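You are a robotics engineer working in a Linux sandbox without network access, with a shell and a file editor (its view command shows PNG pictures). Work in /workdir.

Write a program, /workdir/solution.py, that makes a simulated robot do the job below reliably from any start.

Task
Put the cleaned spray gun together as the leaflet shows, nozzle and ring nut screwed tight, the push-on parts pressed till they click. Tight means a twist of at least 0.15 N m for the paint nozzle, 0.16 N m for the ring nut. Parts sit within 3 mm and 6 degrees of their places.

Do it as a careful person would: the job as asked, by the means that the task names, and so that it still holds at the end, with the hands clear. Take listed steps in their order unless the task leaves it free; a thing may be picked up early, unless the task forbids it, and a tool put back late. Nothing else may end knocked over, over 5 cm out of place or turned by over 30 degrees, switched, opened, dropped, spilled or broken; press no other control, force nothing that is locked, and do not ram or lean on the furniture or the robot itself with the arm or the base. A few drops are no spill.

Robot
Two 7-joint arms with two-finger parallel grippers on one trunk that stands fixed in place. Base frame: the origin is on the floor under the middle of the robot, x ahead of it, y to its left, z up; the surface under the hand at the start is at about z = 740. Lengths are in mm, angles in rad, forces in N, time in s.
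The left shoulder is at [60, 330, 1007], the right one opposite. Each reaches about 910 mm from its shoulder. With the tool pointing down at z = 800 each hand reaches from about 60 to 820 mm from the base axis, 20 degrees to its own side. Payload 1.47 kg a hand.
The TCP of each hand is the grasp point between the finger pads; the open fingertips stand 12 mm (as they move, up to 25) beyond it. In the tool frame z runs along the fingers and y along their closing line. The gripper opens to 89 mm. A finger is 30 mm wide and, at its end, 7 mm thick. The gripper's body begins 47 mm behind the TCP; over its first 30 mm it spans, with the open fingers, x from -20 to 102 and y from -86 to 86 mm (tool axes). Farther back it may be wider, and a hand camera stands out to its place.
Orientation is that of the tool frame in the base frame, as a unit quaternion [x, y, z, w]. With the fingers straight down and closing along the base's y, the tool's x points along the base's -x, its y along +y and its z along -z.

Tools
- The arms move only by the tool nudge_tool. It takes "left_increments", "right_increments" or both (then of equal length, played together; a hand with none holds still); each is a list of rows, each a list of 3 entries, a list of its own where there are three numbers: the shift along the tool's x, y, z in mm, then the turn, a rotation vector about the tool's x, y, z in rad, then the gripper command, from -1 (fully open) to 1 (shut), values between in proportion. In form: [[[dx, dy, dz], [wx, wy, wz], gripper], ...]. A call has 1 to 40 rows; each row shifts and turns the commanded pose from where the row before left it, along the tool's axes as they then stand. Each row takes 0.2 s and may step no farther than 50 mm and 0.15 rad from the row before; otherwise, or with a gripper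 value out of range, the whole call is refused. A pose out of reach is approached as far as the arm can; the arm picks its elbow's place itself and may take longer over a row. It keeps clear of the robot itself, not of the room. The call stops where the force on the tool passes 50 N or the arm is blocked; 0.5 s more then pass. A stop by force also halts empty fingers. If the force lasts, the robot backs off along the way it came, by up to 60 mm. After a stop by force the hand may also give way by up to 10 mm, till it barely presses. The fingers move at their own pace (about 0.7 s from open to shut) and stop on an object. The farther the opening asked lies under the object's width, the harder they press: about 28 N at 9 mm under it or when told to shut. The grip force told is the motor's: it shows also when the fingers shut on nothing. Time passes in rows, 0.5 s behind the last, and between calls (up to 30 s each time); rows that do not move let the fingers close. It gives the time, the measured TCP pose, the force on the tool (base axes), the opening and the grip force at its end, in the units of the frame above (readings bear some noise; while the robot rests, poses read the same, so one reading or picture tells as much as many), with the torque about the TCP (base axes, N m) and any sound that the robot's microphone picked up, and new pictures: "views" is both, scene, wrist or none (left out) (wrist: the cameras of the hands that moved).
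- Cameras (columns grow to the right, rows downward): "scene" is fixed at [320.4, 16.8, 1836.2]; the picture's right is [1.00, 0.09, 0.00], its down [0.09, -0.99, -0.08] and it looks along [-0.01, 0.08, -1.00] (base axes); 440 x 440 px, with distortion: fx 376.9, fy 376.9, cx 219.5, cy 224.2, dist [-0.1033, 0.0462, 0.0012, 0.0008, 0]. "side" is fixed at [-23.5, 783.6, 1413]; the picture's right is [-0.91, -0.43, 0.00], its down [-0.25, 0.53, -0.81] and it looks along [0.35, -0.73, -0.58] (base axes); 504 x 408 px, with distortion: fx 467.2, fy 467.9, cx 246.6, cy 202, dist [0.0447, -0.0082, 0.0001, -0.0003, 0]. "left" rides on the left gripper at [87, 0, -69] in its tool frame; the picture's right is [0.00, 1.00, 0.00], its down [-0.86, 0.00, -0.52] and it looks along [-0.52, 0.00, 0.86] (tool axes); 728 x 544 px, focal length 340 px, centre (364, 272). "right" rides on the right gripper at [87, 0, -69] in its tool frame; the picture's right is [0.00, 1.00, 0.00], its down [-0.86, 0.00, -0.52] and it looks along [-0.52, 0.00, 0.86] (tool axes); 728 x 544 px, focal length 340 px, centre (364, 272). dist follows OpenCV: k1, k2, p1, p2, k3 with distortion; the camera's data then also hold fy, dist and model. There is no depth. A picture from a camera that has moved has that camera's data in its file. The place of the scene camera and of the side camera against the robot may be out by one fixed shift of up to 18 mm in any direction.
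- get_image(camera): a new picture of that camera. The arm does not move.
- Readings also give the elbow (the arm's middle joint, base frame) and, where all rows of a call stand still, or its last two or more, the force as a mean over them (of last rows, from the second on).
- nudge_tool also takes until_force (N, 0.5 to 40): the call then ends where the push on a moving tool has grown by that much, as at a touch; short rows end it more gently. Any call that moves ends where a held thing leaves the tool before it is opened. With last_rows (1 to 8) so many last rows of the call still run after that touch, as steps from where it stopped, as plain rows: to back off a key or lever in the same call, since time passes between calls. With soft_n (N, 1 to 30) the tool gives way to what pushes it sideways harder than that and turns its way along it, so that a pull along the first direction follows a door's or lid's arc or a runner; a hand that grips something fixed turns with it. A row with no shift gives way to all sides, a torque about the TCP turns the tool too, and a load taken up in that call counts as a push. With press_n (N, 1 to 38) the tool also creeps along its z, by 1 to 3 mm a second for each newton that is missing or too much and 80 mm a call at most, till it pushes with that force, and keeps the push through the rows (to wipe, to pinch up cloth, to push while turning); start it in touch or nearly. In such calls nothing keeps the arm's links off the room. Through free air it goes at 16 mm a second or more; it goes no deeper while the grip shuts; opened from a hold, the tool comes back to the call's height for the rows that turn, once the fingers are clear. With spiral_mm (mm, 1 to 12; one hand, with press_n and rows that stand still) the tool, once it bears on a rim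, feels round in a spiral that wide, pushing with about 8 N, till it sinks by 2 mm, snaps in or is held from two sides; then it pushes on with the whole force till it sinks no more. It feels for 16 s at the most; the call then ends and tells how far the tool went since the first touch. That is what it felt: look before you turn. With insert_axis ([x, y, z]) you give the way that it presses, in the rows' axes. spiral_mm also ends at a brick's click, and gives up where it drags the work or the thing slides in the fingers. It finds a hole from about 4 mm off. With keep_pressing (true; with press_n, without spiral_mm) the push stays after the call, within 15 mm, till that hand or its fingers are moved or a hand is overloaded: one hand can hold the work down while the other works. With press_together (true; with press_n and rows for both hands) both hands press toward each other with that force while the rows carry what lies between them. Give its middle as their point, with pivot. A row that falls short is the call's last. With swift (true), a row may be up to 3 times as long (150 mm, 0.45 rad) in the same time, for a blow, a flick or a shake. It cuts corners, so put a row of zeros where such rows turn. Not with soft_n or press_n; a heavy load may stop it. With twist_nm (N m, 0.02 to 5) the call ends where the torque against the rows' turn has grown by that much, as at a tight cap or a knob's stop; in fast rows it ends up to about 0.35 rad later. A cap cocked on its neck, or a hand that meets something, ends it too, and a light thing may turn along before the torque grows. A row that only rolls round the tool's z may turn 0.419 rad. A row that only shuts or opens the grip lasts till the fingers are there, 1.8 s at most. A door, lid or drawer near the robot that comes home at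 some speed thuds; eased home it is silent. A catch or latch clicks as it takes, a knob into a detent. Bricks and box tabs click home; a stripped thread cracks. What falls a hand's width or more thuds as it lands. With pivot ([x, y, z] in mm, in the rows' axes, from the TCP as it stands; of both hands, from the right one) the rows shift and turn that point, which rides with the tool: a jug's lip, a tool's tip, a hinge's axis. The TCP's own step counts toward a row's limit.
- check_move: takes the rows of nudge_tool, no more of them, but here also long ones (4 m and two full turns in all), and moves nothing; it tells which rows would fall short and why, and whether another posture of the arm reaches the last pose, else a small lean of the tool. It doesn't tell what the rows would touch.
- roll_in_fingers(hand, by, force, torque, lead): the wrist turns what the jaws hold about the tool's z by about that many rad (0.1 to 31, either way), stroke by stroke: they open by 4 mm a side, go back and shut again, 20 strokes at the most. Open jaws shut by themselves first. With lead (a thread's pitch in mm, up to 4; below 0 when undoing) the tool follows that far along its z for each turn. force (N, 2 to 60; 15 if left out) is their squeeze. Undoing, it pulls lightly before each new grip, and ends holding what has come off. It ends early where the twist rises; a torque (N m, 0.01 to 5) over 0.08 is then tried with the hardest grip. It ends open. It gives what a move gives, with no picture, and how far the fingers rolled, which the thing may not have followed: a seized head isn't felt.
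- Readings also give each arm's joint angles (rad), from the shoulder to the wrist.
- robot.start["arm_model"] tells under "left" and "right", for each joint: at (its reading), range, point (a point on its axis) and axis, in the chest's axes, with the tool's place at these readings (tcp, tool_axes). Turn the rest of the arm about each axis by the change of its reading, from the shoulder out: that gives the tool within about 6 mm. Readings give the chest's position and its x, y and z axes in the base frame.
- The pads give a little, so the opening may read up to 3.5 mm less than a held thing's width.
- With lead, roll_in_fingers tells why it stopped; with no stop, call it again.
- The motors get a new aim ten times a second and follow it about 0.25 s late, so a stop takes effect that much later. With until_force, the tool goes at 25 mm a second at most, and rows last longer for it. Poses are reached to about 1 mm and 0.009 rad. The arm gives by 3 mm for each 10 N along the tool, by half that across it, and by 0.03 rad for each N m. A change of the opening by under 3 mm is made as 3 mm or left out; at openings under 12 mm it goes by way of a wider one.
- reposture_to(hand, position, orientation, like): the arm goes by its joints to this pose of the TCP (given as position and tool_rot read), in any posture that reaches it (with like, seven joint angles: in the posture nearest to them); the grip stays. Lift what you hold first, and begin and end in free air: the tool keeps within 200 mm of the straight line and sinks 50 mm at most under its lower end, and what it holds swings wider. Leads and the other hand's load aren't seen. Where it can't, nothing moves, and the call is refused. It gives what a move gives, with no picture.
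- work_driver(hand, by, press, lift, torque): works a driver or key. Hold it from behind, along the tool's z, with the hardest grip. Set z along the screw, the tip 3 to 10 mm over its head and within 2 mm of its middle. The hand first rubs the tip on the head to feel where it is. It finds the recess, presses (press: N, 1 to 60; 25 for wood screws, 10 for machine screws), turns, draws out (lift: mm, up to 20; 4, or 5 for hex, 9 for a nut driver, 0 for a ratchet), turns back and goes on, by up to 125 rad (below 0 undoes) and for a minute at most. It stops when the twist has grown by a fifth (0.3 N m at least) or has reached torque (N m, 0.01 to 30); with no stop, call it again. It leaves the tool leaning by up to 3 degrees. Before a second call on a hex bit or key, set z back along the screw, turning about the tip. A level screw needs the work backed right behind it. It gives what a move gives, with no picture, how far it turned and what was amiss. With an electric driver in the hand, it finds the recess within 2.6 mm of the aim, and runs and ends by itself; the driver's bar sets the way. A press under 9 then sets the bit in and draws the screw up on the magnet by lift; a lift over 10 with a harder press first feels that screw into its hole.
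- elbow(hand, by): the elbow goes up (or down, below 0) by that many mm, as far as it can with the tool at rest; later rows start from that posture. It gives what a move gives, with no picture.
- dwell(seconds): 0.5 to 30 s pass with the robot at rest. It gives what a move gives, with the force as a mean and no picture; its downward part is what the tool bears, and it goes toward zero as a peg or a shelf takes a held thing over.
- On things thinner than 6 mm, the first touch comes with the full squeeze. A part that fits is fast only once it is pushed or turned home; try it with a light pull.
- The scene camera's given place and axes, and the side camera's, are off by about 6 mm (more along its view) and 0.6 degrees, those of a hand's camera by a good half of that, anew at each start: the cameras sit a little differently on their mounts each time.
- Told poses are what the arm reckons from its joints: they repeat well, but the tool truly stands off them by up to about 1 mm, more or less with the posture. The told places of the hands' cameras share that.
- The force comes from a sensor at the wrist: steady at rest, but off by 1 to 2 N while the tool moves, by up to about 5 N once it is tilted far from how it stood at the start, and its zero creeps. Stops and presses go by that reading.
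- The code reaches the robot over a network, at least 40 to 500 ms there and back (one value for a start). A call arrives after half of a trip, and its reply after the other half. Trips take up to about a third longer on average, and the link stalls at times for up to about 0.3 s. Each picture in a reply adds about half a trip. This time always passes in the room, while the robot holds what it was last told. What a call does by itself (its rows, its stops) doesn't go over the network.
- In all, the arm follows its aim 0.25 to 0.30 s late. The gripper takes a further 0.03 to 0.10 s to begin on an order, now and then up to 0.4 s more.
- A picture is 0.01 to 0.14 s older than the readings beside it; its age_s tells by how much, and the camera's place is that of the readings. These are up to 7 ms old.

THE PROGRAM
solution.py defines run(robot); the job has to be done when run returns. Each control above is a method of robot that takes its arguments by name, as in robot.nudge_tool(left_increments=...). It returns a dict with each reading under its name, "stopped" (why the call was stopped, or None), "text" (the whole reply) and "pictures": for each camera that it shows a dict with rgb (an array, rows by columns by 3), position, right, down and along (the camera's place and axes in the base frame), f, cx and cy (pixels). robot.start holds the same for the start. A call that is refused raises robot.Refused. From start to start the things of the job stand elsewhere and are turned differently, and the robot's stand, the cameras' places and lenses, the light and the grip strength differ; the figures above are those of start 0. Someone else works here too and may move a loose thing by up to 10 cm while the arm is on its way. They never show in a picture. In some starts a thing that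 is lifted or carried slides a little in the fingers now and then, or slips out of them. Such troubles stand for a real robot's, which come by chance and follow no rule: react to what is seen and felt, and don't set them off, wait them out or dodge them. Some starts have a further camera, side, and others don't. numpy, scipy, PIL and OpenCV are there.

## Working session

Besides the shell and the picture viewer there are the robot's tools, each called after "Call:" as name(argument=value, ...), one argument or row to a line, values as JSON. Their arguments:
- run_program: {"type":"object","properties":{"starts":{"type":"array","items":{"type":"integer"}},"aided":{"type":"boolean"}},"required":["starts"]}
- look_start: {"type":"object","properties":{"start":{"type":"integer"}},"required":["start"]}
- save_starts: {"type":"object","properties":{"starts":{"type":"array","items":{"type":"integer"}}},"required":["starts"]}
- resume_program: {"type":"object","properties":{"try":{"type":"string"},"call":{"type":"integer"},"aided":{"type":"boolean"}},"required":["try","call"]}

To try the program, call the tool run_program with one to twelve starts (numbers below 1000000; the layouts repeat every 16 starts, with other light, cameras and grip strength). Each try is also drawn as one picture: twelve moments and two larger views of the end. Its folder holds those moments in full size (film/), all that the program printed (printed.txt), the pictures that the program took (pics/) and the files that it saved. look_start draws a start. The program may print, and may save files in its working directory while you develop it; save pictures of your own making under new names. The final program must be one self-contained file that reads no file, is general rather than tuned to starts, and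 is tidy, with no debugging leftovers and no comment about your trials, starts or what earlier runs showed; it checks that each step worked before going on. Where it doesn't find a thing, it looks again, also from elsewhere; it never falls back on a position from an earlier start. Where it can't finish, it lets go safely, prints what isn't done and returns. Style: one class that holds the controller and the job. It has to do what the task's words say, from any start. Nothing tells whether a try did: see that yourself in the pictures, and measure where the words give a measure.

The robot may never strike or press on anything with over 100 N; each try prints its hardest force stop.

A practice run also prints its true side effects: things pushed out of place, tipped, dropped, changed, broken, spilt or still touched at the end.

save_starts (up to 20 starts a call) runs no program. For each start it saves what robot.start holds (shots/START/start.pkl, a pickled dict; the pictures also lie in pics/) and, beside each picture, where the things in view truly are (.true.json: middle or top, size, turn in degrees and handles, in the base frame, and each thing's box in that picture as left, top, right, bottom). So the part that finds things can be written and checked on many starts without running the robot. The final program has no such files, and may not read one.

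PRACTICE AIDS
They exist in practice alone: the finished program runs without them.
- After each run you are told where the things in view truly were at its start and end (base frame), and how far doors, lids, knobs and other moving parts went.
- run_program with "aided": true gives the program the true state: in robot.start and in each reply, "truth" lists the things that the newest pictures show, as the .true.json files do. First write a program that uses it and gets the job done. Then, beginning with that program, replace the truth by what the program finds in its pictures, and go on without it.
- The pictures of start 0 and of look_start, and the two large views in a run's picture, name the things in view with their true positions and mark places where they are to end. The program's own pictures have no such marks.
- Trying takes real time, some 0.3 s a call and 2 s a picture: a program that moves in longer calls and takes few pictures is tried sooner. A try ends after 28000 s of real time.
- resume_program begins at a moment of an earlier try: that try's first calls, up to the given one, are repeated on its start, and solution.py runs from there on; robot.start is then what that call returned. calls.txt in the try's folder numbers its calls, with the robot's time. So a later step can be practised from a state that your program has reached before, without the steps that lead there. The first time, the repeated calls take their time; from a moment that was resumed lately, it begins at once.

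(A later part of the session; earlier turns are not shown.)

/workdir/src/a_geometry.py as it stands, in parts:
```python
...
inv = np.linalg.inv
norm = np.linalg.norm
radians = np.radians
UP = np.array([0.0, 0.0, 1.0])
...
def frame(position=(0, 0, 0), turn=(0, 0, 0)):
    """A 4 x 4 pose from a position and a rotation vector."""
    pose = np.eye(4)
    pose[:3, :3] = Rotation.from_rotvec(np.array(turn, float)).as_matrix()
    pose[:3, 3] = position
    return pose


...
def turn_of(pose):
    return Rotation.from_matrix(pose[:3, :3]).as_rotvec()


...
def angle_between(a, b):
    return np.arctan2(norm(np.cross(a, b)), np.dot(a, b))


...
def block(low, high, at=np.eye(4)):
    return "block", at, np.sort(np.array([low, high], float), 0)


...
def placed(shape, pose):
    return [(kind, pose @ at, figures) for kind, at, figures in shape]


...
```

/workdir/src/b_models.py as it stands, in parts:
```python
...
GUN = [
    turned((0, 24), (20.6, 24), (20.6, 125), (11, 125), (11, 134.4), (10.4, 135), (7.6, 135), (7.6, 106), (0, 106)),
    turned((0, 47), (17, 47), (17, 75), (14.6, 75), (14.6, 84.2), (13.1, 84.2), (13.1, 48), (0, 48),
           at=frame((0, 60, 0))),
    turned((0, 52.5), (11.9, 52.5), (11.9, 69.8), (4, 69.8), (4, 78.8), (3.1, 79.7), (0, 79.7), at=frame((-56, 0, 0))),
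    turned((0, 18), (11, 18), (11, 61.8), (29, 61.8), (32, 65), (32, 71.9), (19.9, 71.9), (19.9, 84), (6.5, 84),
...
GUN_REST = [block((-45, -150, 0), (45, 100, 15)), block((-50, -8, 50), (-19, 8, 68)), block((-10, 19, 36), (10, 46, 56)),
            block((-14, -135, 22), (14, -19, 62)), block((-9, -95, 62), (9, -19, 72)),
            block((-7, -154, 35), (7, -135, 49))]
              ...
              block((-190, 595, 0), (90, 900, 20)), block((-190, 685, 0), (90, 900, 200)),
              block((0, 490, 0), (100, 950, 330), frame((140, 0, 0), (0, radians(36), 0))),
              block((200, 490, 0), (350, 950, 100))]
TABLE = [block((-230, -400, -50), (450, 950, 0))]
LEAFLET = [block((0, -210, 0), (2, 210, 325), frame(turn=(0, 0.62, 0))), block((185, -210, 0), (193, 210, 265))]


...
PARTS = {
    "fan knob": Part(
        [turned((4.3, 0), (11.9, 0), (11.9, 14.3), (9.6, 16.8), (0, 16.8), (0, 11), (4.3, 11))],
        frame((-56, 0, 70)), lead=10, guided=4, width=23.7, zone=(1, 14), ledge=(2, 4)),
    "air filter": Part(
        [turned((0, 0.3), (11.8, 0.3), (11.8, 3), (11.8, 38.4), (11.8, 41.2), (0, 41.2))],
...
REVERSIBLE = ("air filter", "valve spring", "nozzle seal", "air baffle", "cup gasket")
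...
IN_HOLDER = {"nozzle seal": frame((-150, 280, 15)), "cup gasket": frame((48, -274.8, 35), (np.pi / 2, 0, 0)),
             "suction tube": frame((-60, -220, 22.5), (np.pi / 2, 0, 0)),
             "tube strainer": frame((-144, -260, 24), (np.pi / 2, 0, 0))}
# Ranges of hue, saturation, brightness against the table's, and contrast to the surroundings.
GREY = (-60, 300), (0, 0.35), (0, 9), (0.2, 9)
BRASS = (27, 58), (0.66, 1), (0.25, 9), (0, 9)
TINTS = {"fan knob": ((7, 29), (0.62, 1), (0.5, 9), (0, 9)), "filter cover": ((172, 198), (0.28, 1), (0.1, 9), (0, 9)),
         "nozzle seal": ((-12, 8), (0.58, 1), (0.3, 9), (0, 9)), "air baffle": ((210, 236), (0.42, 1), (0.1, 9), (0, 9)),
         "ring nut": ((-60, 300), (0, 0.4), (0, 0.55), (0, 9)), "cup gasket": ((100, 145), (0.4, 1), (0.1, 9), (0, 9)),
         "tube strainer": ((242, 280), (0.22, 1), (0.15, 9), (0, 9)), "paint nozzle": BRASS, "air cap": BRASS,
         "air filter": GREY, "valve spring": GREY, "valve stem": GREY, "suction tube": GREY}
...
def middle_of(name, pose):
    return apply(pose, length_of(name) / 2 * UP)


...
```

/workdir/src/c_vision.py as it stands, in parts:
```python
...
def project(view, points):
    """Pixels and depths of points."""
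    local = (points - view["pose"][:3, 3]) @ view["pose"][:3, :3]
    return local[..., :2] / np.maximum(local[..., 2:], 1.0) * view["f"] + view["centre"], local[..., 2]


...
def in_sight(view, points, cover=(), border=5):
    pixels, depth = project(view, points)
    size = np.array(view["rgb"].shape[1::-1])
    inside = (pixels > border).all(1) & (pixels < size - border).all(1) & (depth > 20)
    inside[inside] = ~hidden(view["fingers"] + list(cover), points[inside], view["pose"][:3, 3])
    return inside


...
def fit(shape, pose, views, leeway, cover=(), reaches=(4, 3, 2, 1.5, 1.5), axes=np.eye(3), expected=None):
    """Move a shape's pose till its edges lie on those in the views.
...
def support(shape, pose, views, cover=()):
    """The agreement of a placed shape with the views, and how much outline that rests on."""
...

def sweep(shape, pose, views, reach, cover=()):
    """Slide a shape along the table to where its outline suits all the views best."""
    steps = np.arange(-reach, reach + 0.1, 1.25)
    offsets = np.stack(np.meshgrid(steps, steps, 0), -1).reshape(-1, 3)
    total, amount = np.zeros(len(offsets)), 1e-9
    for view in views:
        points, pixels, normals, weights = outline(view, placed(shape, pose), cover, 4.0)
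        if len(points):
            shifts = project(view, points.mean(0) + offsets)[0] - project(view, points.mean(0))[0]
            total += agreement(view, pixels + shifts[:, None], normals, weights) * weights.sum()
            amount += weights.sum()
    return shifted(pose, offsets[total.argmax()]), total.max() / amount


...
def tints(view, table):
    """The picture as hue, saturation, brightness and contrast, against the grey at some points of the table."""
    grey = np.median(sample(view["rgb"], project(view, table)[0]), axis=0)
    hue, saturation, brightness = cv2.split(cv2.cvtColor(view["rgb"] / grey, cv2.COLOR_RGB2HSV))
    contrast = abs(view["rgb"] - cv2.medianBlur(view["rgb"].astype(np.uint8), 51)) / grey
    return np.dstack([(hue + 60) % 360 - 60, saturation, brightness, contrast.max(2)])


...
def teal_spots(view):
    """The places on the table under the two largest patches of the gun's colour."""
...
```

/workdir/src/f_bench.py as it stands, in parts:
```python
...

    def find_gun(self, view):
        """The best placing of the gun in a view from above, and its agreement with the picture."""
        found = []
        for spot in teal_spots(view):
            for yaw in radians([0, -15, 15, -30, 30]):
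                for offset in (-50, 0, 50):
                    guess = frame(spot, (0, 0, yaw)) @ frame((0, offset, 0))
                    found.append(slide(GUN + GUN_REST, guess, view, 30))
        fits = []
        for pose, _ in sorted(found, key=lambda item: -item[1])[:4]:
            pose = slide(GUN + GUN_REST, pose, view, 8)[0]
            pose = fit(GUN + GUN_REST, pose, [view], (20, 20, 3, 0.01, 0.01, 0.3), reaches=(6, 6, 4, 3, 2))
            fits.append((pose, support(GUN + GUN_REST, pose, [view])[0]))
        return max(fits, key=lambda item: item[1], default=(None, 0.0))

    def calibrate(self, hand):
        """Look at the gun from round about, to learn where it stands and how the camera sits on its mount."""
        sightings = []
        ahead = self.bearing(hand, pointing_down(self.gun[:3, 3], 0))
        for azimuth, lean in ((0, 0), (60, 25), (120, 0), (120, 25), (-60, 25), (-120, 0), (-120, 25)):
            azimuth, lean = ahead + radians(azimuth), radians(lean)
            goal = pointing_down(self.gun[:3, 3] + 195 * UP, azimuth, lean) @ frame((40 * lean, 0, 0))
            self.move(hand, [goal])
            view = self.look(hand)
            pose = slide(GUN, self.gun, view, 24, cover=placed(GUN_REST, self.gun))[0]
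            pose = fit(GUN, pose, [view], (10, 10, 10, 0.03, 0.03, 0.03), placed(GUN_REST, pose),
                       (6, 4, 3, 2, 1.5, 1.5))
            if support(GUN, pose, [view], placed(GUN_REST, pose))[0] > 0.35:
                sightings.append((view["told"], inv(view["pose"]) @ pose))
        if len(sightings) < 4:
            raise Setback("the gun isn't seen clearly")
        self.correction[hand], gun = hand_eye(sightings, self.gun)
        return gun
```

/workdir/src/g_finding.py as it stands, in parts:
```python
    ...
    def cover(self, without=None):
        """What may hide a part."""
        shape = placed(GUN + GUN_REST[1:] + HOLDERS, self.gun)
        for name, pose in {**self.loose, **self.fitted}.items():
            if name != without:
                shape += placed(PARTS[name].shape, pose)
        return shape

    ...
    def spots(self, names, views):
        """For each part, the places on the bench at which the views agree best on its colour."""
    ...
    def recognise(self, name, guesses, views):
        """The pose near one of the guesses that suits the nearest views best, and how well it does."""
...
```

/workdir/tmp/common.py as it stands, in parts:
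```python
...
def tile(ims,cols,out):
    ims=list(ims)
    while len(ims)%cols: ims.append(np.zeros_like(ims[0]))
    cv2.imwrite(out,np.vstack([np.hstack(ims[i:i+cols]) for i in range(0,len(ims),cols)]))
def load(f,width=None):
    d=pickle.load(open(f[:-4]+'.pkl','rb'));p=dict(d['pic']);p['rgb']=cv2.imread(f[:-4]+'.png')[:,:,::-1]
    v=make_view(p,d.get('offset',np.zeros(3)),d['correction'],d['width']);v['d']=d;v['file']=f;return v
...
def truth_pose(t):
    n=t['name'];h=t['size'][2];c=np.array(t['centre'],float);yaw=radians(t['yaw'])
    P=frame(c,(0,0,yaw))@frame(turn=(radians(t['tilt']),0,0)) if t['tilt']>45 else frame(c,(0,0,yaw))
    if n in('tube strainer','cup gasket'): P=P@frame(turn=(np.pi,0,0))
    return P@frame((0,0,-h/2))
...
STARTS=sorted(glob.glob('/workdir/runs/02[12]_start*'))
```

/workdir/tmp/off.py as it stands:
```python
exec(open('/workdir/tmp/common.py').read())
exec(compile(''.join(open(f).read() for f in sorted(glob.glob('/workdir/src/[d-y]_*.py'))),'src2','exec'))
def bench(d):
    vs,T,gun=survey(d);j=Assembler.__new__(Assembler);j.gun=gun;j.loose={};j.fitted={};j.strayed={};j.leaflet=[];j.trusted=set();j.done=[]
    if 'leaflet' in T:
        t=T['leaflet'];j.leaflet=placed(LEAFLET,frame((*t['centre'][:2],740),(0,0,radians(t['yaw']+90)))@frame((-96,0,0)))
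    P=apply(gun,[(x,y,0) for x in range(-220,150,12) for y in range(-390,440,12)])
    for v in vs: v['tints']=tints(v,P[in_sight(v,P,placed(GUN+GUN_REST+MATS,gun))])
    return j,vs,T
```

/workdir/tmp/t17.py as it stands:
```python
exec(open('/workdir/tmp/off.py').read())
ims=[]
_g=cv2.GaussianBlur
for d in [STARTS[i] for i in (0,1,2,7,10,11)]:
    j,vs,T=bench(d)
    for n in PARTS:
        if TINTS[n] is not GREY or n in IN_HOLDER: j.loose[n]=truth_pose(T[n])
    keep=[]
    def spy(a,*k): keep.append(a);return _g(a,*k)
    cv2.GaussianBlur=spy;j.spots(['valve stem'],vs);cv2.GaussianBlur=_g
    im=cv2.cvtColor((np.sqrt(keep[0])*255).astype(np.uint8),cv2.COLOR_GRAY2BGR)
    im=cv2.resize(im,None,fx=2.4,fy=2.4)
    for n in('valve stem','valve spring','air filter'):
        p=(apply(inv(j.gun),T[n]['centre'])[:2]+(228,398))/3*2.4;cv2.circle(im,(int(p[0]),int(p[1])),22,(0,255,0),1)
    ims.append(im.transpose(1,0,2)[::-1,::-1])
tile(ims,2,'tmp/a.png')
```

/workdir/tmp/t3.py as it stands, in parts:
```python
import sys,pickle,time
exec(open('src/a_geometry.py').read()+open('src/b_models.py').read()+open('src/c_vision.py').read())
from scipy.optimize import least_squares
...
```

View /workdir/tmp/a.png

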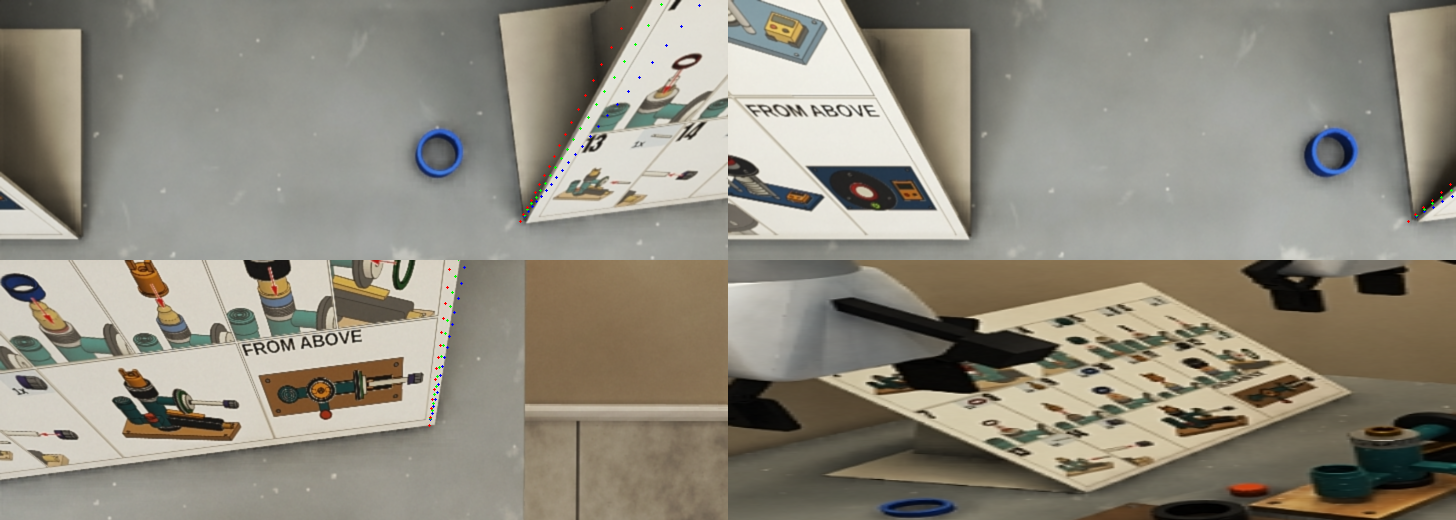

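```bash
cd /workdir && python3 - <<'E'
s=open('src/b_models.py').read()
s=s.replace('''LEAFLET = [block((0, -210, 0), (2, 210, 325), frame(turn=(0, 0.62, 0))), block((185, -210, 0), (193, 210, 265))]
''','''LEAFLET = [block((0, -210, 0), (3, 210, 302), frame((0, 0, 2), (0, radians(30), 0)))]
LEAFLET_ROOM = [block((-4, -215, 0), (60, 215, 306), frame(turn=(0, radians(30), 0))), block((-5, -215, 0), (198, 215, 3))]
''').replace('frame((140, 0, 0), (0, radians(36), 0))','frame((140, 0, 0), (0, radians(30), 0))')
open('src/b_models.py','w').write(s)
s=open('src/c_vision.py').read()
s=s.replace('''    contrast = abs(view["rgb"] - cv2.medianBlur(view["rgb"].astype(np.uint8), 51)) / grey
    return np.dstack([(hue + 60) % 360 - 60, saturation, brightness, contrast.max(2)])
''','''    around = cv2.medianBlur(np.minimum(100 * brightness, 255).astype(np.uint8), 61) / 100
    contrast = np.minimum(abs(brightness - around), abs(brightness - 1))
    return np.dstack([(hue + 60) % 360 - 60, saturation, brightness, contrast])
''')
s=s.replace('''def sweep(''','''def stand_on_table(shape, guesses, view):
    """The pose on the table, near one of the guesses, that suits a view from above best, and its support."""
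    fits = []
    for pose, _ in sorted((slide(shape, guess, view, 30) for guess in guesses), key=lambda item: -item[1])[:4]:
        pose = slide(shape, pose, view, 8)[0]
        pose = fit(shape, pose, [view], (20, 20, 3, 0.01, 0.01, 0.3), reaches=(6, 6, 4, 3, 2))
        fits.append((pose, support(shape, pose, [view])[0]))
    return max(fits, key=lambda item: item[1], default=(None, 0.0))


def sweep(''')
open('src/c_vision.py','w').write(s)
s=open('src/f_bench.py').read()
a=s.index('    def find_gun');b=s.index('    def calibrate')
s=s[:a]+'''    def find_gun(self, view):
        guesses = [frame(spot, yaw * UP) @ frame((0, y, 0)) for spot in teal_spots(view)
                   for yaw in radians([0, -15, 15, -30, 30]) for y in (-50, 0, 50)]
        return stand_on_table(GUN + GUN_REST, guesses, view)

    def find_leaflet(self, view):
        """Find the leaflet that stands behind the gun, to keep clear of it."""
        guesses = [self.gun @ frame((x, y, 0), yaw * UP) for x in (120, 180, 240) for y in range(-150, 101, 50)
                   for yaw in radians(np.arange(-24, 25, 4))]
        pose, score = stand_on_table(LEAFLET, guesses, view)
        self.leaflet = placed(LEAFLET_ROOM, pose) if score > 0.3 else []
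        return pose, score

'''+s[b:]
open('src/f_bench.py','w').write(s)
s=open('tmp/off.py').read()
s=s.replace("placed(LEAFLET,","placed(LEAFLET_ROOM,");open('tmp/off.py','w').write(s)
E
cat > tmp/t18.py <<'E'
exec(open('/workdir/tmp/off.py').read())
for d in STARTS:
    j,vs,T=bench(d);v=load(glob.glob(d+'/my/*top.png')[0]);v['pose']=v['told']@vs[0]['d']['correction'];t0=time.time()
    t=T['leaflet'];p=frame((*t['centre'][:2],740),(0,0,radians(t['yaw']+90)))@frame((-96,0,0))
    q,sc=j.find_leaflet(v);e=inv(p)@q;print(d[-2:],e[:3,3],np.degrees(turn_of(e)),'%.2f %.1fs'%(sc,time.time()-t0),end=' ')
    for n in PARTS:
        if TINTS[n] is not GREY or n in IN_HOLDER: j.loose[n]=truth_pose(T[n])
    names=['air filter','valve spring','valve stem'];S=j.spots(names,vs);out=[]
    for n in names:
        e=norm(S[n][:,:2]-T[n]['centre'][:2],axis=1) if len(S[n]) else np.array([999]);out.append('%s %d/%d %.0f'%(n.split()[1],e.argmin(),len(S[n]),e.min()))
    print(' | '.join(out))
E
python3 tmp/t18.py; python3 tmp/t17.py
```

```text
16 [-2.44 -1.78  5.57] [-0.25 -0.01  0.36] 0.86 2.8s filter 0/8 28 | spring 5/8 1 | stem 4/8 1
17 [-3.44 -1.26  1.35] [ 0.12 -0.01 -1.  ] 0.86 1.5s filter 4/8 4 | spring 0/8 130 | stem 3/8 3
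18 [-1.    0.84  3.28] [-0.12  0.05 -0.62] 0.83 2.2s filter 0/8 2 | spring 6/8 82 | stem 6/8 3
19 [-1.7   0.96  4.3 ] [-0.15 -0.02 -0.38] 0.85 1.9s filter 2/8 3 | spring 2/8 85 | stem 0/8 35
20 [-1.55 -0.71  4.07] [ 0.13  0.09 -0.42] 0.87 1.8s filter 7/8 6 | spring 3/8 4 | stem 4/8 2
21 [-0.93 -2.37  3.54] [-0.03  0.02 -0.23] 0.79 2.5s filter 1/8 5 | spring 3/8 1 | stem 7/8 2
22 [-0.14  0.95  3.55] [-0.17  0.08 -0.03] 0.85 2.5s filter 0/8 4 | spring 6/8 6 | stem 4/8 21
23 [-0.82 -3.06  4.42] [-0.09  0.   -0.07] 0.84 2.7s filter 0/8 5 | spring 1/8 125 | stem 5/8 3
24 [-1.    0.48  4.19] [-0.18 -0.   -0.49] 0.85 2.6s filter 4/8 5 | spring 3/8 9 | stem 3/8 70
25 [-2.1   1.48  4.87] [-0.23  0.09 -0.23] 0.84 2.6s filter 4/8 7 | spring 0/8 75 | stem 4/8 269
26 [-1.58 -1.05  4.66] [-0.05 -0.02 -0.24] 0.85 3.3s filter 1/8 12 | spring 4/8 103 | stem 5/8 4
27 [-1.14  0.27  3.45] [-0.12  0.05  0.25] 0.86 2.8s filter 2/8 5 | spring 7/8 58 | stem 2/8 48
28 [0.12 0.43 3.97] [-0.14  0.07 -0.26] 0.86 2.3s filter 3/8 3 | spring 6/8 3 | stem 2/8 78
29 [-1.18  0.14  3.15] [-0.16  0.04  0.13] 0.86 2.3s filter 1/8 6 | spring 1/8 47 | stem 2/8 9
30 [-0.28 -3.61  4.77] [-0.15  0.04  0.29] 0.85 2.0s filter 0/8 6 | spring 6/8 6 | stem 4/8 4
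31 [1.52 0.59 3.9 ] [-0.14  0.11  0.09] 0.84 1.7s filter 6/8 5 | spring 3/8 2 | stem 6/8 59
```

View /workdir/tmp/a.png

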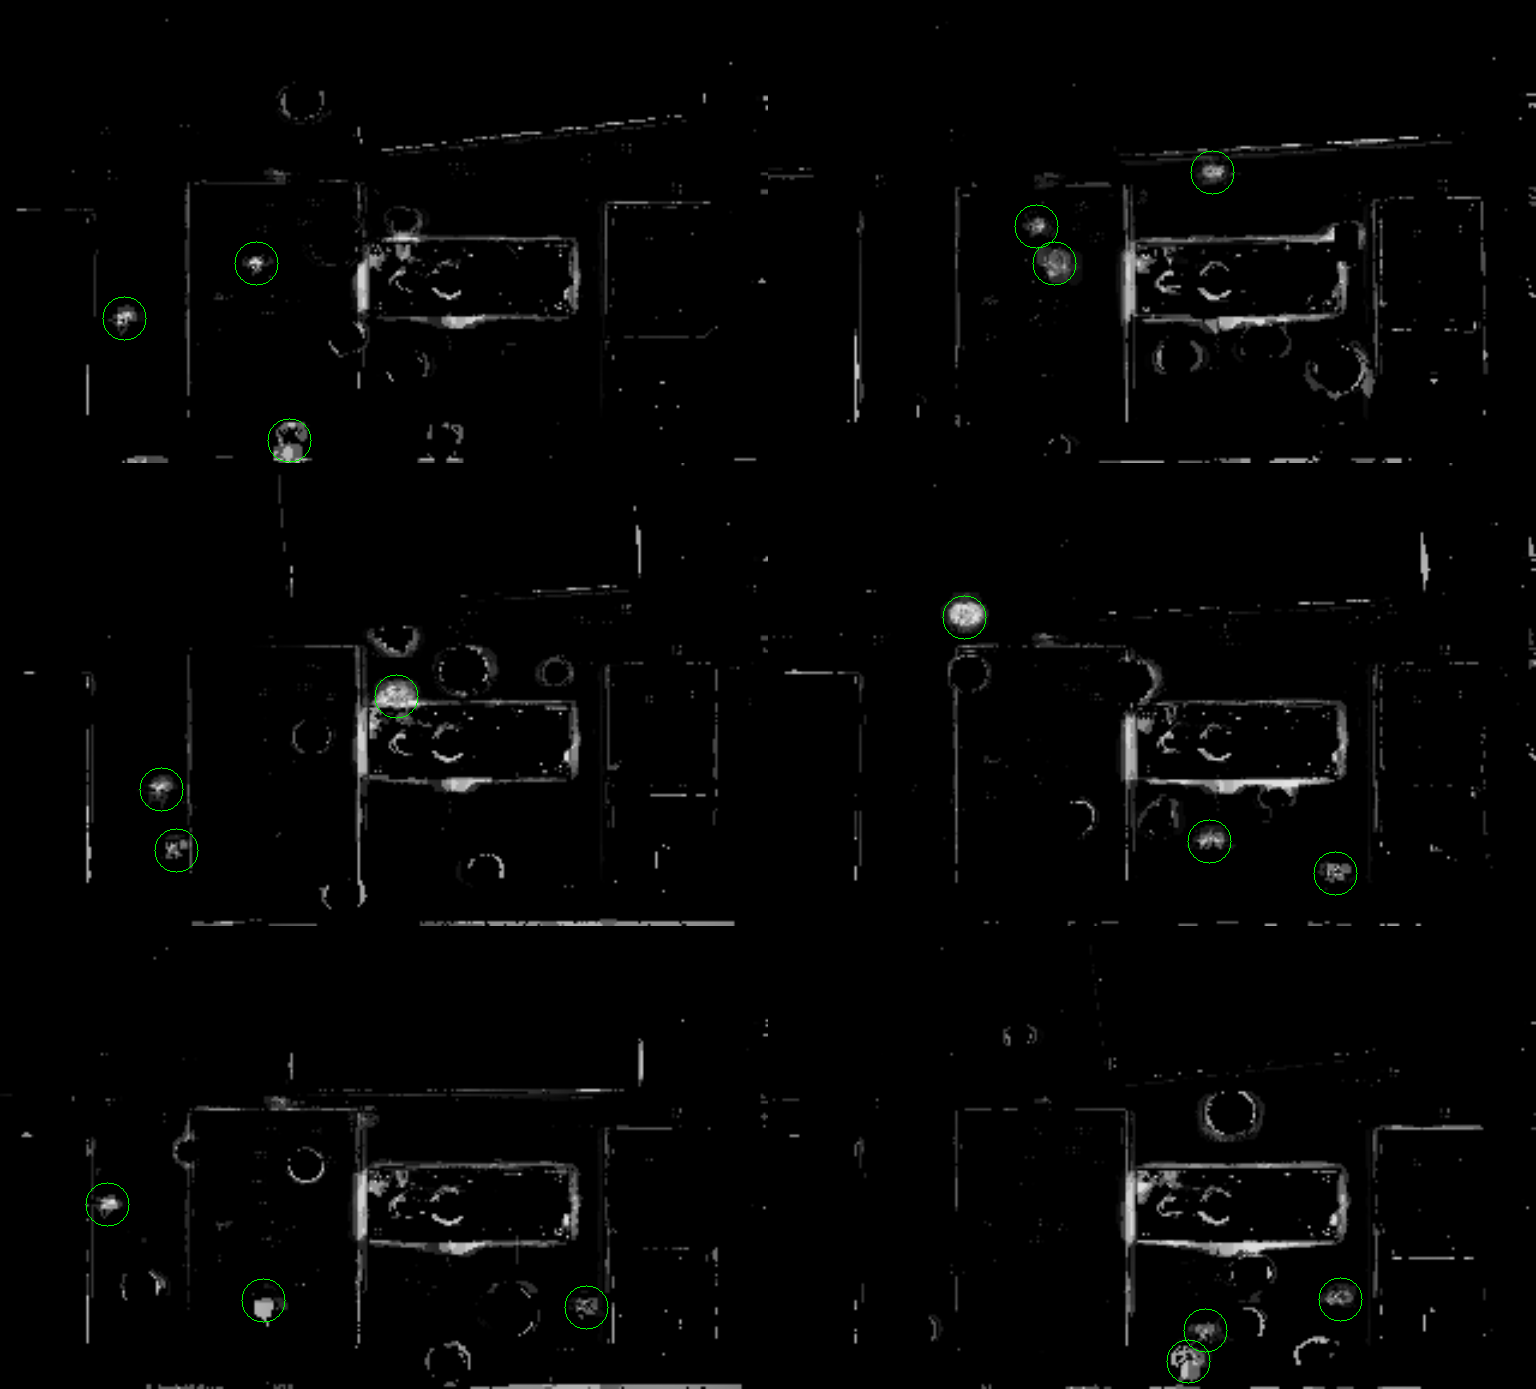

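```bash
cd /workdir && python3 - <<'E'
s=open('src/c_vision.py').read()
a=s.index('    around = cv2.medianBlur');b=s.index('    return np.dstack([(hue')
s=s[:a]+'''    pale = brightness * (saturation < 0.25)
    detail = cv2.morphologyEx(brightness, cv2.MORPH_TOPHAT, np.ones((15, 15))) * (pale > 0.6)
    contrast = cv2.dilate(np.maximum(detail, pale - 1.1), np.ones((3, 3)))
'''+s[b:]
open('src/c_vision.py','w').write(s)
s=open('src/b_models.py').read()
s=s.replace('(0, 0.35), (0, 9), (0.2, 9)','(0, 0.35), (0, 9), (0.25, 9)');open('src/b_models.py','w').write(s)
E
sed -i 's/^    q,sc=j.find_leaflet.*/    print(d[-2:],end=" ")/' tmp/t18.py; python3 tmp/t18.py; python3 tmp/t17.py
```

```text
16 filter 0/8 28 | spring 2/8 3 | stem 1/8 4
17 filter 0/8 4 | spring 0/8 4 | stem 4/8 3
18 filter 0/8 3 | spring 1/8 2 | stem 2/8 3
19 filter 0/8 3 | spring 0/8 2 | stem 5/8 3
20 filter 1/8 4 | spring 0/8 2 | stem 3/8 4
21 filter 0/8 12 | spring 1/8 3 | stem 2/8 2
22 filter 0/8 4 | spring 1/8 2 | stem 4/8 4
23 filter 0/8 7 | spring 1/8 2 | stem 2/8 5
24 filter 2/8 4 | spring 0/8 2 | stem 1/8 5
25 filter 1/8 8 | spring 0/8 4 | stem 1/8 4
26 filter 0/8 12 | spring 1/8 3 | stem 2/8 3
27 filter 0/8 14 | spring 1/8 2 | stem 4/8 7
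28 filter 2/8 4 | spring 0/8 2 | stem 3/8 2
29 filter 0/8 9 | spring 2/8 1 | stem 1/8 1
30 filter 0/8 4 | spring 1/8 5 | stem 2/8 1
31 filter 1/8 5 | spring 0/8 2 | stem 6/8 3
```

View /workdir/tmp/a.png

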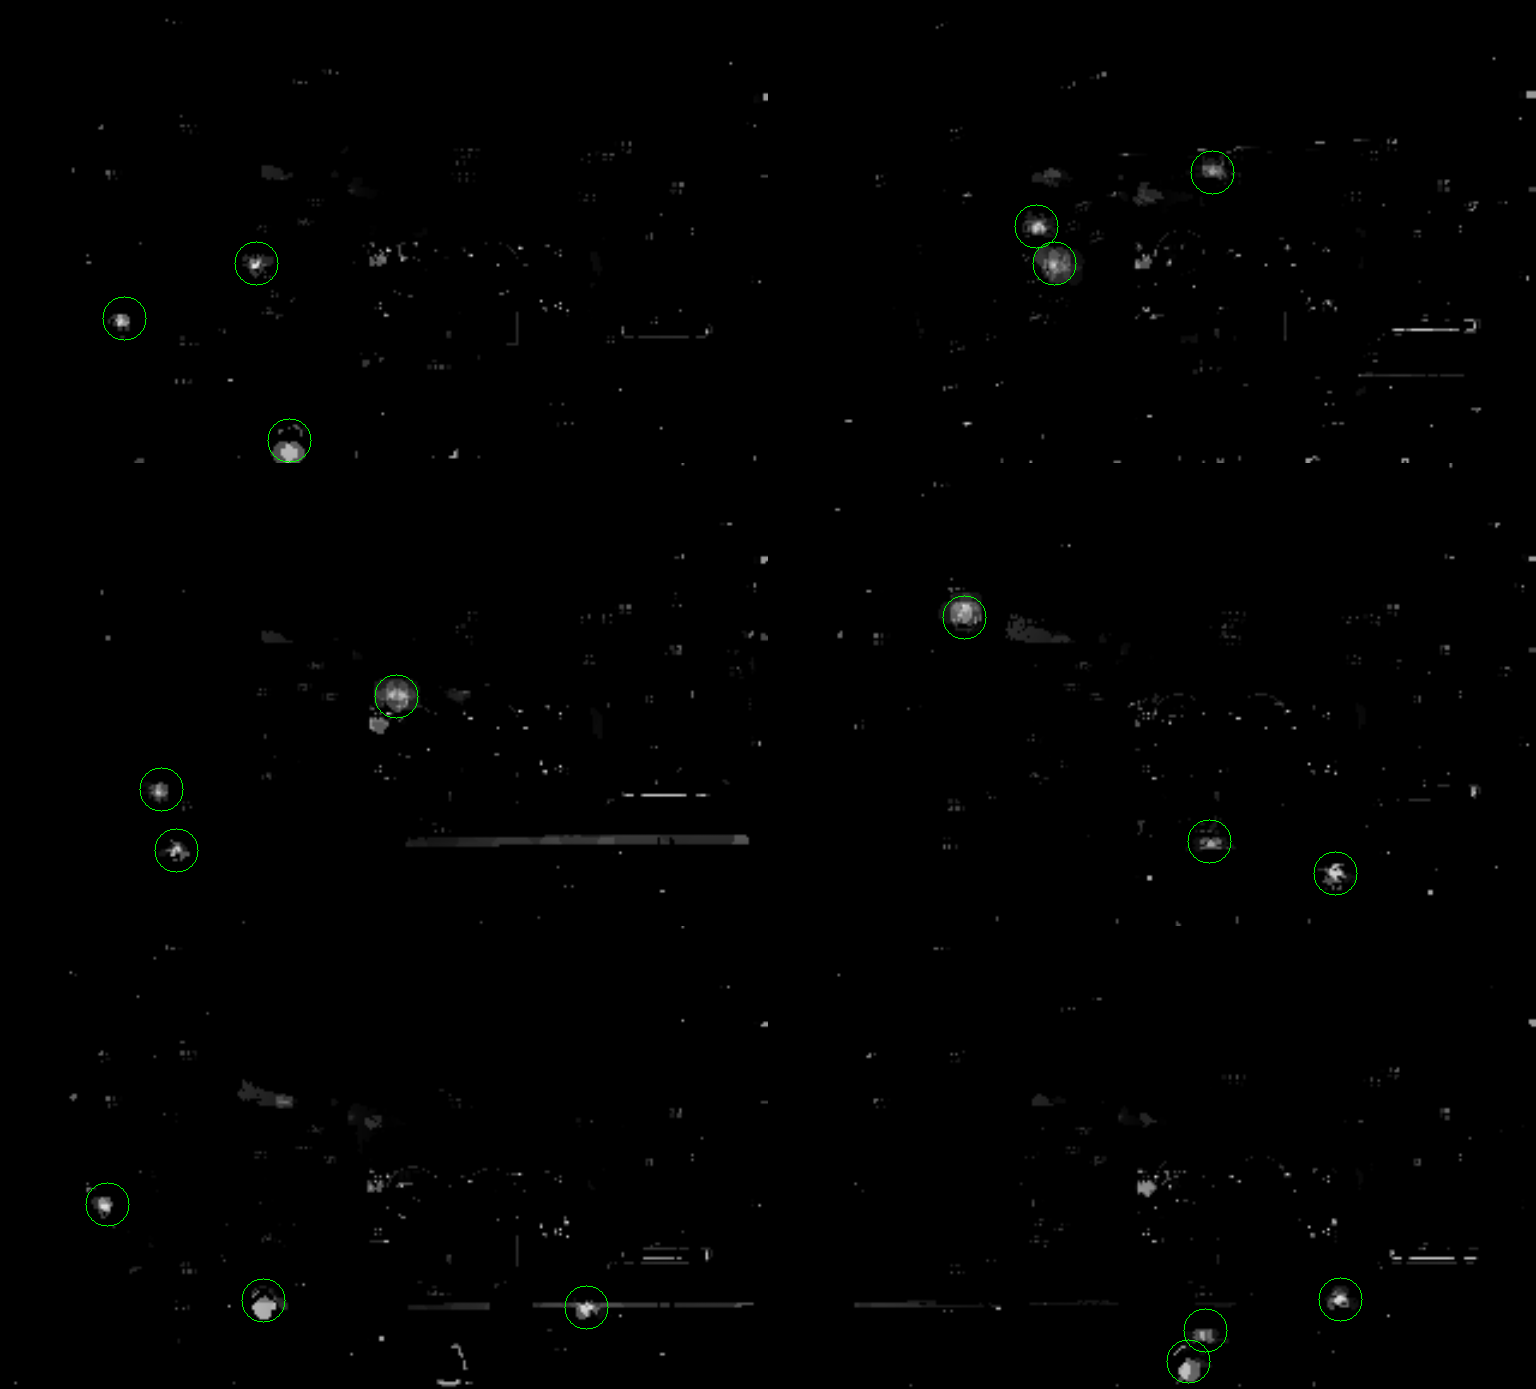

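```bash
cd /workdir && cat > tmp/t19.py <<'E'
exec(open('/workdir/tmp/off.py').read())
def err(n,pose,T,j):
    t=T[n];e=middle_of(n,pose)-t['centre']-(j.gun[:3,3]-np.round(j.gun[:3,3]/5)*5)
    tilt=np.degrees(angle_between(pose[:3,2],UP));tt=t['tilt'] if n not in('tube strainer','cup gasket') else 180-t['tilt']
    if n in REVERSIBLE: tilt,tt=min(tilt,180-tilt),min(tt,180-tt)
    return e,tilt-tt
if __name__=='__main__':
  R=[]
  for d in STARTS[int(sys.argv[1])::2]:
    j,vs,T=bench(d);t0=time.time()
    for n in IN_HOLDER:
        p,s,e=j.recognise(n,[j.gun@IN_HOLDER[n]],vs);R.append((d[-2:],n,-1,s,e,*err(n,p,T,j)));j.loose[n]=p
    for names in ([n for n in PARTS if n not in IN_HOLDER and TINTS[n] is not GREY],['air filter','valve spring','valve stem']):
        S=j.spots(names,vs);best={}
        for n in names:
            for k,spot in enumerate(S[n][:3 if TINTS[n] is not GREY else 6]):
                p,s,e=j.recognise(n,j.guesses(n,spot),vs);R.append((d[-2:],n,k,s,e,*err(n,p,T,j)))
                if s>best.get(n,(0,))[0]: best[n]=(s,p)
        j.loose.update({n:p for n,(s,p) in best.items()})
    print(d,time.time()-t0,flush=True)
  pickle.dump(R,open('tmp/R%s.pkl'%sys.argv[1],'wb'))
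E
cat > tmp/t20.py <<'E'
import pickle,numpy as np
np.set_printoptions(suppress=True,precision=2,linewidth=200)
R=pickle.load(open('tmp/R0.pkl','rb'))+pickle.load(open('tmp/R1.pkl','rb'))
for n in dict.fromkeys(r[1] for r in R):
    rs=[r for r in R if r[1]==n];good=[r for r in rs if np.linalg.norm(r[5])<6 and abs(r[6])<12];bad=[r for r in rs if not(np.linalg.norm(r[5])<6 and abs(r[6])<12)]
    g=np.array([r[3:5] for r in good]);b=sorted(bad,key=lambda r:-r[3])[:3]
    print('%-14s'%n,len({r[0] for r in good}),'good min',g.min(0),'med',np.median(g,0),'err',np.abs([r[5] for r in good]).max(0),'tilt %.1f'%np.abs([r[6] for r in good]).max(),'| bad',' '.join('%s#%d %.2f/%.2f d%.0f t%.0f;'%(r[0],r[2],r[3],r[4],np.linalg.norm(r[5]),r[6]) for r in b))
E
(python3 tmp/t19.py 0 & python3 tmp/t19.py 1; wait) | tail -4; python3 tmp/t20.py
```

```text
/workdir/runs/022_start29 22.692410707473755
/workdir/runs/022_start28 24.33407473564148
/workdir/runs/022_start31 22.52387762069702
/workdir/runs/022_start30 22.788552284240723
nozzle seal    16 good min [1.03 0.65] med [1.07 0.69] err [1.   1.44 2.44] tilt 9.0 | bad 
cup gasket     16 good min [0.92 0.58] med [0.97 0.63] err [1.24 0.95 4.08] tilt 1.1 | bad 
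suction tube   16 good min [1.12 0.71] med [1.2  0.77] err [0.96 0.72 4.22] tilt 1.1 | bad 
tube strainer  16 good min [0.53 0.35] med [0.59 0.39] err [1.47 1.51 3.8 ] tilt 2.8 | bad 
fan knob       16 good min [0.94 0.54] med [1.01 0.66] err [2.93 2.29 3.24] tilt 9.5 | bad 28#2 0.61/0.46 d197 t58; 20#2 0.44/0.31 d243 t89; 24#2 0.40/0.30 d112 t93;
filter cover   16 good min [0.95 0.48] med [1.1  0.63] err [3.7  1.69 0.45] tilt 0.0 | bad 18#1 0.61/0.51 d196 t18; 19#1 0.57/0.46 d371 t21; 22#1 0.56/0.49 d212 t7;
paint nozzle   14 good min [0.69 0.32] med [0.81 0.43] err [0.96 1.05 1.14] tilt 0.7 | bad 18#0 0.65/0.33 d333 t-72; 28#0 0.63/0.34 d179 t69; 28#2 0.62/0.45 d347 t6;
air baffle     14 good min [1.   0.65] med [1.11 0.7 ] err [0.92 0.98 0.42] tilt 0.0 | bad 20#0 0.96/0.64 d5 t13; 25#0 0.91/0.62 d7 t11;
air cap        16 good min [0.89 0.48] med [1.   0.62] err [2.2  2.13 0.47] tilt 3.5 | bad 30#1 0.44/0.23 d290 t16; 25#1 0.44/0.21 d458 t86; 18#1 0.42/0.24 d331 t4;
ring nut       16 good min [0.68 0.39] med [0.78 0.53] err [0.8  0.9  0.82] tilt 0.5 | bad 16#1 0.60/0.22 d365 t85; 16#2 0.55/0.19 d321 t85; 19#2 0.43/0.38 d146 t161;
air filter     11 good min [0.75 0.52] med [0.91 0.58] err [2.58 0.78 0.71] tilt 0.0 | bad 26#0 1.01/0.62 d9 t18; 23#0 0.90/0.59 d5 t16; 22#0 0.88/0.56 d4 t13;
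valve spring   16 good min [0.56 0.29] med [0.69 0.4 ] err [2.19 3.04 0.61] tilt 10.3 | bad 24#3 0.69/0.58 d289 t89; 20#4 0.68/0.60 d244 t90; 27#5 0.63/0.44 d163 t82;
valve stem     15 good min [0.48 0.24] med [0.76 0.46] err [0.78 0.8  0.51] tilt 0.0 | bad 22#1 0.65/0.45 d107 t17; 25#0 0.59/0.28 d262 t0; 16#4 0.59/0.29 d855 t20;
```

```bash
cd /workdir && cat > tmp/t21.py <<'E'
exec(open('/workdir/tmp/off.py').read())
ims=[]
for i in (0,4,6,8,9,11,15):
    j,vs,T=bench(STARTS[i])
    for n in('valve spring','valve stem','paint nozzle'):
        c=np.array(T[n]['centre']);vv=sorted([v for v in vs if in_sight(v,c[None],j.cover())[0]],key=lambda v:norm(v['pose'][:2,3]-c[:2]))[:3]
        for v in (vv+vv*2)[:3]:
            p=project(v,c)[0];im=cv2.getRectSubPix(v['rgb'],(54,54),tuple(map(float,p)));im=cv2.resize(im[:,:,::-1],None,fx=3,fy=3,interpolation=cv2.INTER_CUBIC).clip(0,255).astype(np.uint8)
            cv2.putText(im,STARTS[i][-2:],(2,12),0,0.45,(0,255,255),1);ims.append(im)
tile(ims,9,'tmp/a.png')
E
python3 tmp/t21.py
```

```text
(no output)
```

View /workdir/tmp/a.png

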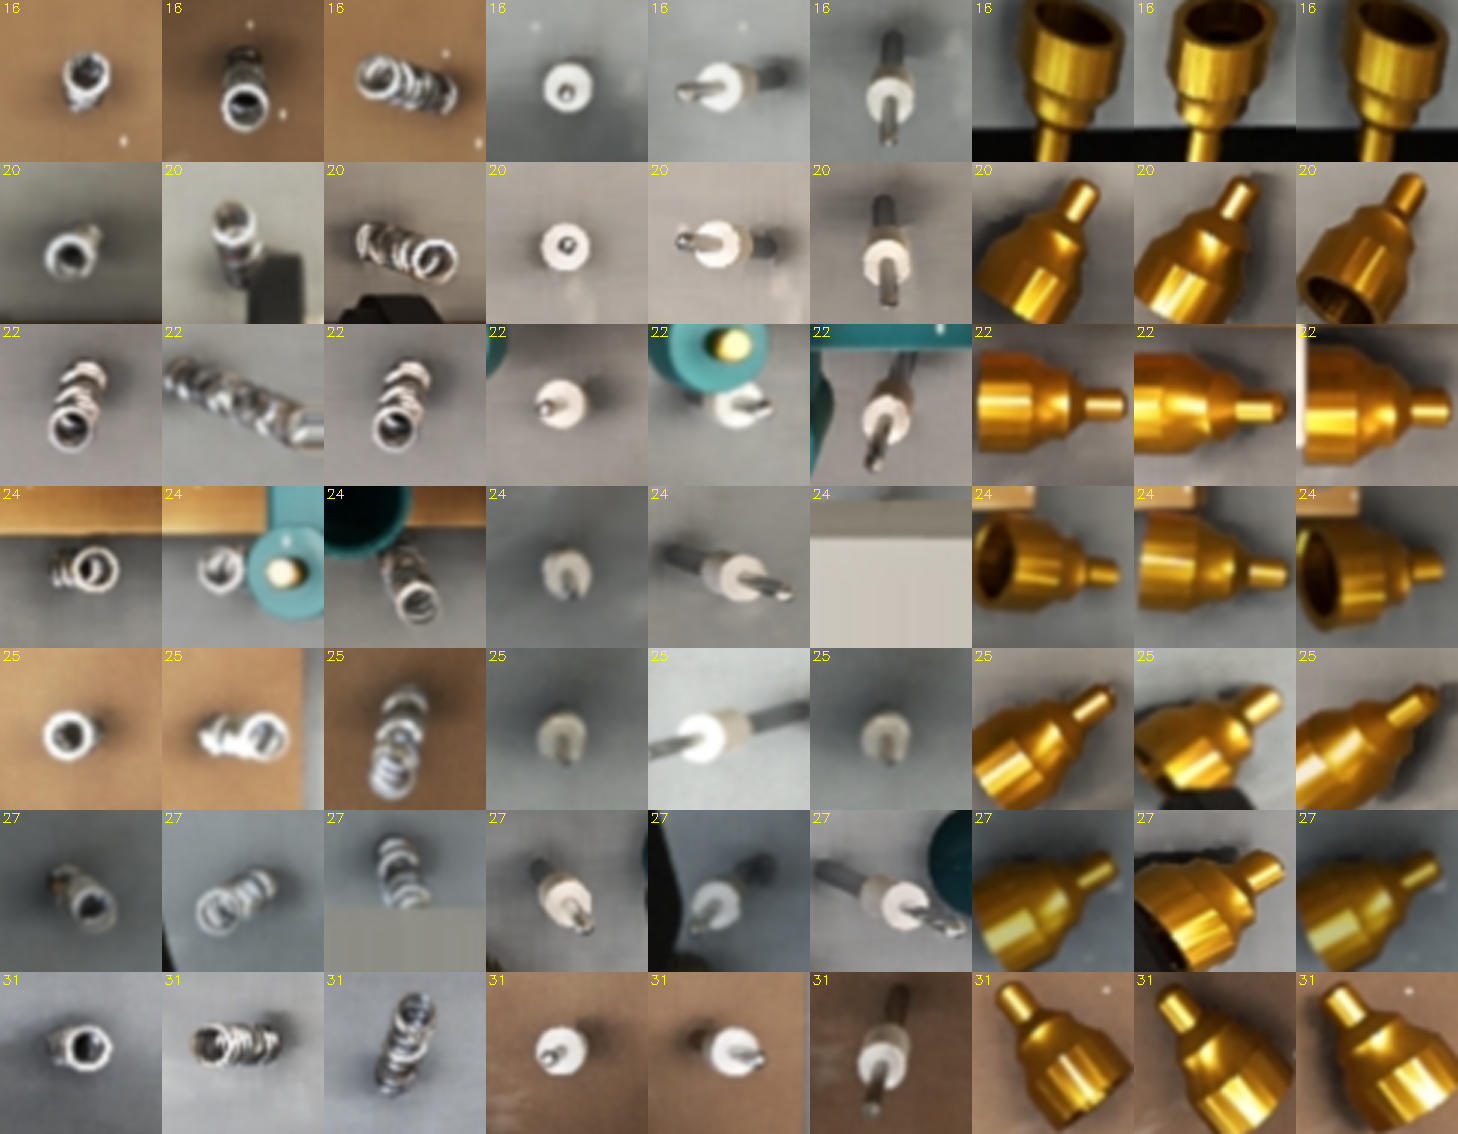

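```bash
cd /workdir && cat > tmp/t22.py <<'E'
import cv2,numpy as np,glob,pickle
fs=sorted(glob.glob('runs/0*/my/*.png'));R=[]
for f in fs:
    im=cv2.imread(f).astype(np.float32)
    if im.shape[:2]!=(544,728): continue
    d=abs(np.diff(im,axis=0)).mean((1,2));s=im.std(1).mean(1)
    try: age=pickle.load(open(f[:-4]+'.pkl','rb'))['pic'].get('age_s')
    except Exception: age=None
    R.append((f,d.min(),d.max(),int(d.argmax()),s.min(),im.mean(),age,(d<0.3).sum()))
print(len(R));A=np.array([r[1:6] for r in R]);print(np.percentile(A,[0,1,5,50,95,99,100],axis=0).round(2));print(np.percentile([r[6] for r in R if r[6] is not None],[0,50,95,100]))
bad=sorted(R,key=lambda r:-r[2])[:20]
for r in bad: print(r[0],'%.2f %.1f row %d std %.1f mean %.0f'%r[1:6],r[6],r[7])
ims=[cv2.resize(cv2.imread(r[0]),None,fx=0.4,fy=0.4,interpolation=cv2.INTER_AREA) for r in bad]
cv2.imwrite('tmp/a.png',np.vstack([np.hstack(ims[i:i+5]) for i in range(0,20,5)]))
E
python3 tmp/t22.py
```

```text
858
[[5.2000e-01 4.1700e+00 0.0000e+00 2.0000e+00 6.5030e+01]
 [5.3000e-01 4.9100e+00 3.5700e+00 5.4600e+00 7.6330e+01]
 [6.0000e-01 6.3200e+00 5.5000e+01 7.4200e+00 8.6120e+01]
 [1.4800e+00 1.4680e+01 3.6800e+02 2.5520e+01 1.1268e+02]
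 [2.3900e+00 3.5290e+01 5.3700e+02 5.0600e+01 1.3700e+02]
 [2.6400e+00 5.2730e+01 5.4100e+02 5.5510e+01 1.4524e+02]
 [3.0600e+00 1.1122e+02 5.4200e+02 6.1240e+01 1.5822e+02]]
[0.013   0.035   0.10815 0.139  ]
runs/003_start0/my/g1.png 1.44 111.2 row 3 std 13.5 mean 124 0.031 0
runs/003_start0/my/g2.png 1.47 94.4 row 4 std 24.6 mean 127 0.033 0
runs/003_start0/my/g0.png 1.40 83.7 row 4 std 22.3 mean 106 0.024 0
runs/022_start26/my/009_survey.png 1.50 76.2 row 1 std 8.8 mean 115 0.111 0
runs/021_start16/my/024_survey.png 1.04 70.2 row 500 std 6.2 mean 117 0.1 0
runs/022_start26/my/014_survey.png 1.44 67.9 row 81 std 8.6 mean 90 0.095 0
runs/022_start26/my/001_top.png 1.48 56.2 row 0 std 11.3 mean 110 0.093 0
runs/011_start3/my/030_pick_cover.png 1.83 56.0 row 424 std 27.0 mean 102 0.046 0
runs/003_start0/my/g3.png 0.83 53.5 row 75 std 2.0 mean 101 0.019 0
runs/021_start18/my/024_survey.png 1.87 52.1 row 484 std 8.0 mean 135 0.065 0
runs/021_start18/my/025_survey.png 1.91 51.6 row 485 std 8.3 mean 126 0.08 0
runs/022_start26/my/013_survey.png 1.39 50.6 row 78 std 7.6 mean 90 0.098 0
runs/022_start27/my/012_survey.png 0.95 49.3 row 55 std 9.7 mean 137 0.041 0
runs/004_start0/my/cright0.png 1.01 47.9 row 138 std 5.4 mean 108 0.027 0
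runs/006_start3/my/s_l1.png 1.65 47.6 row 13 std 9.3 mean 117 0.019 0
runs/022_start31/my/024_survey.png 1.12 46.0 row 463 std 12.3 mean 141 0.023 0
runs/021_start20/my/011_survey.png 0.79 44.1 row 240 std 8.7 mean 131 0.113 0
runs/022_start31/my/025_survey.png 1.55 42.5 row 261 std 15.1 mean 131 0.036 0
runs/004_start0/my/cleft6.png 1.18 41.5 row 394 std 21.7 mean 93 0.021 0
runs/021_start23/my/012_survey.png 2.02 40.9 row 59 std 10.1 mean 116 0.05 0
```

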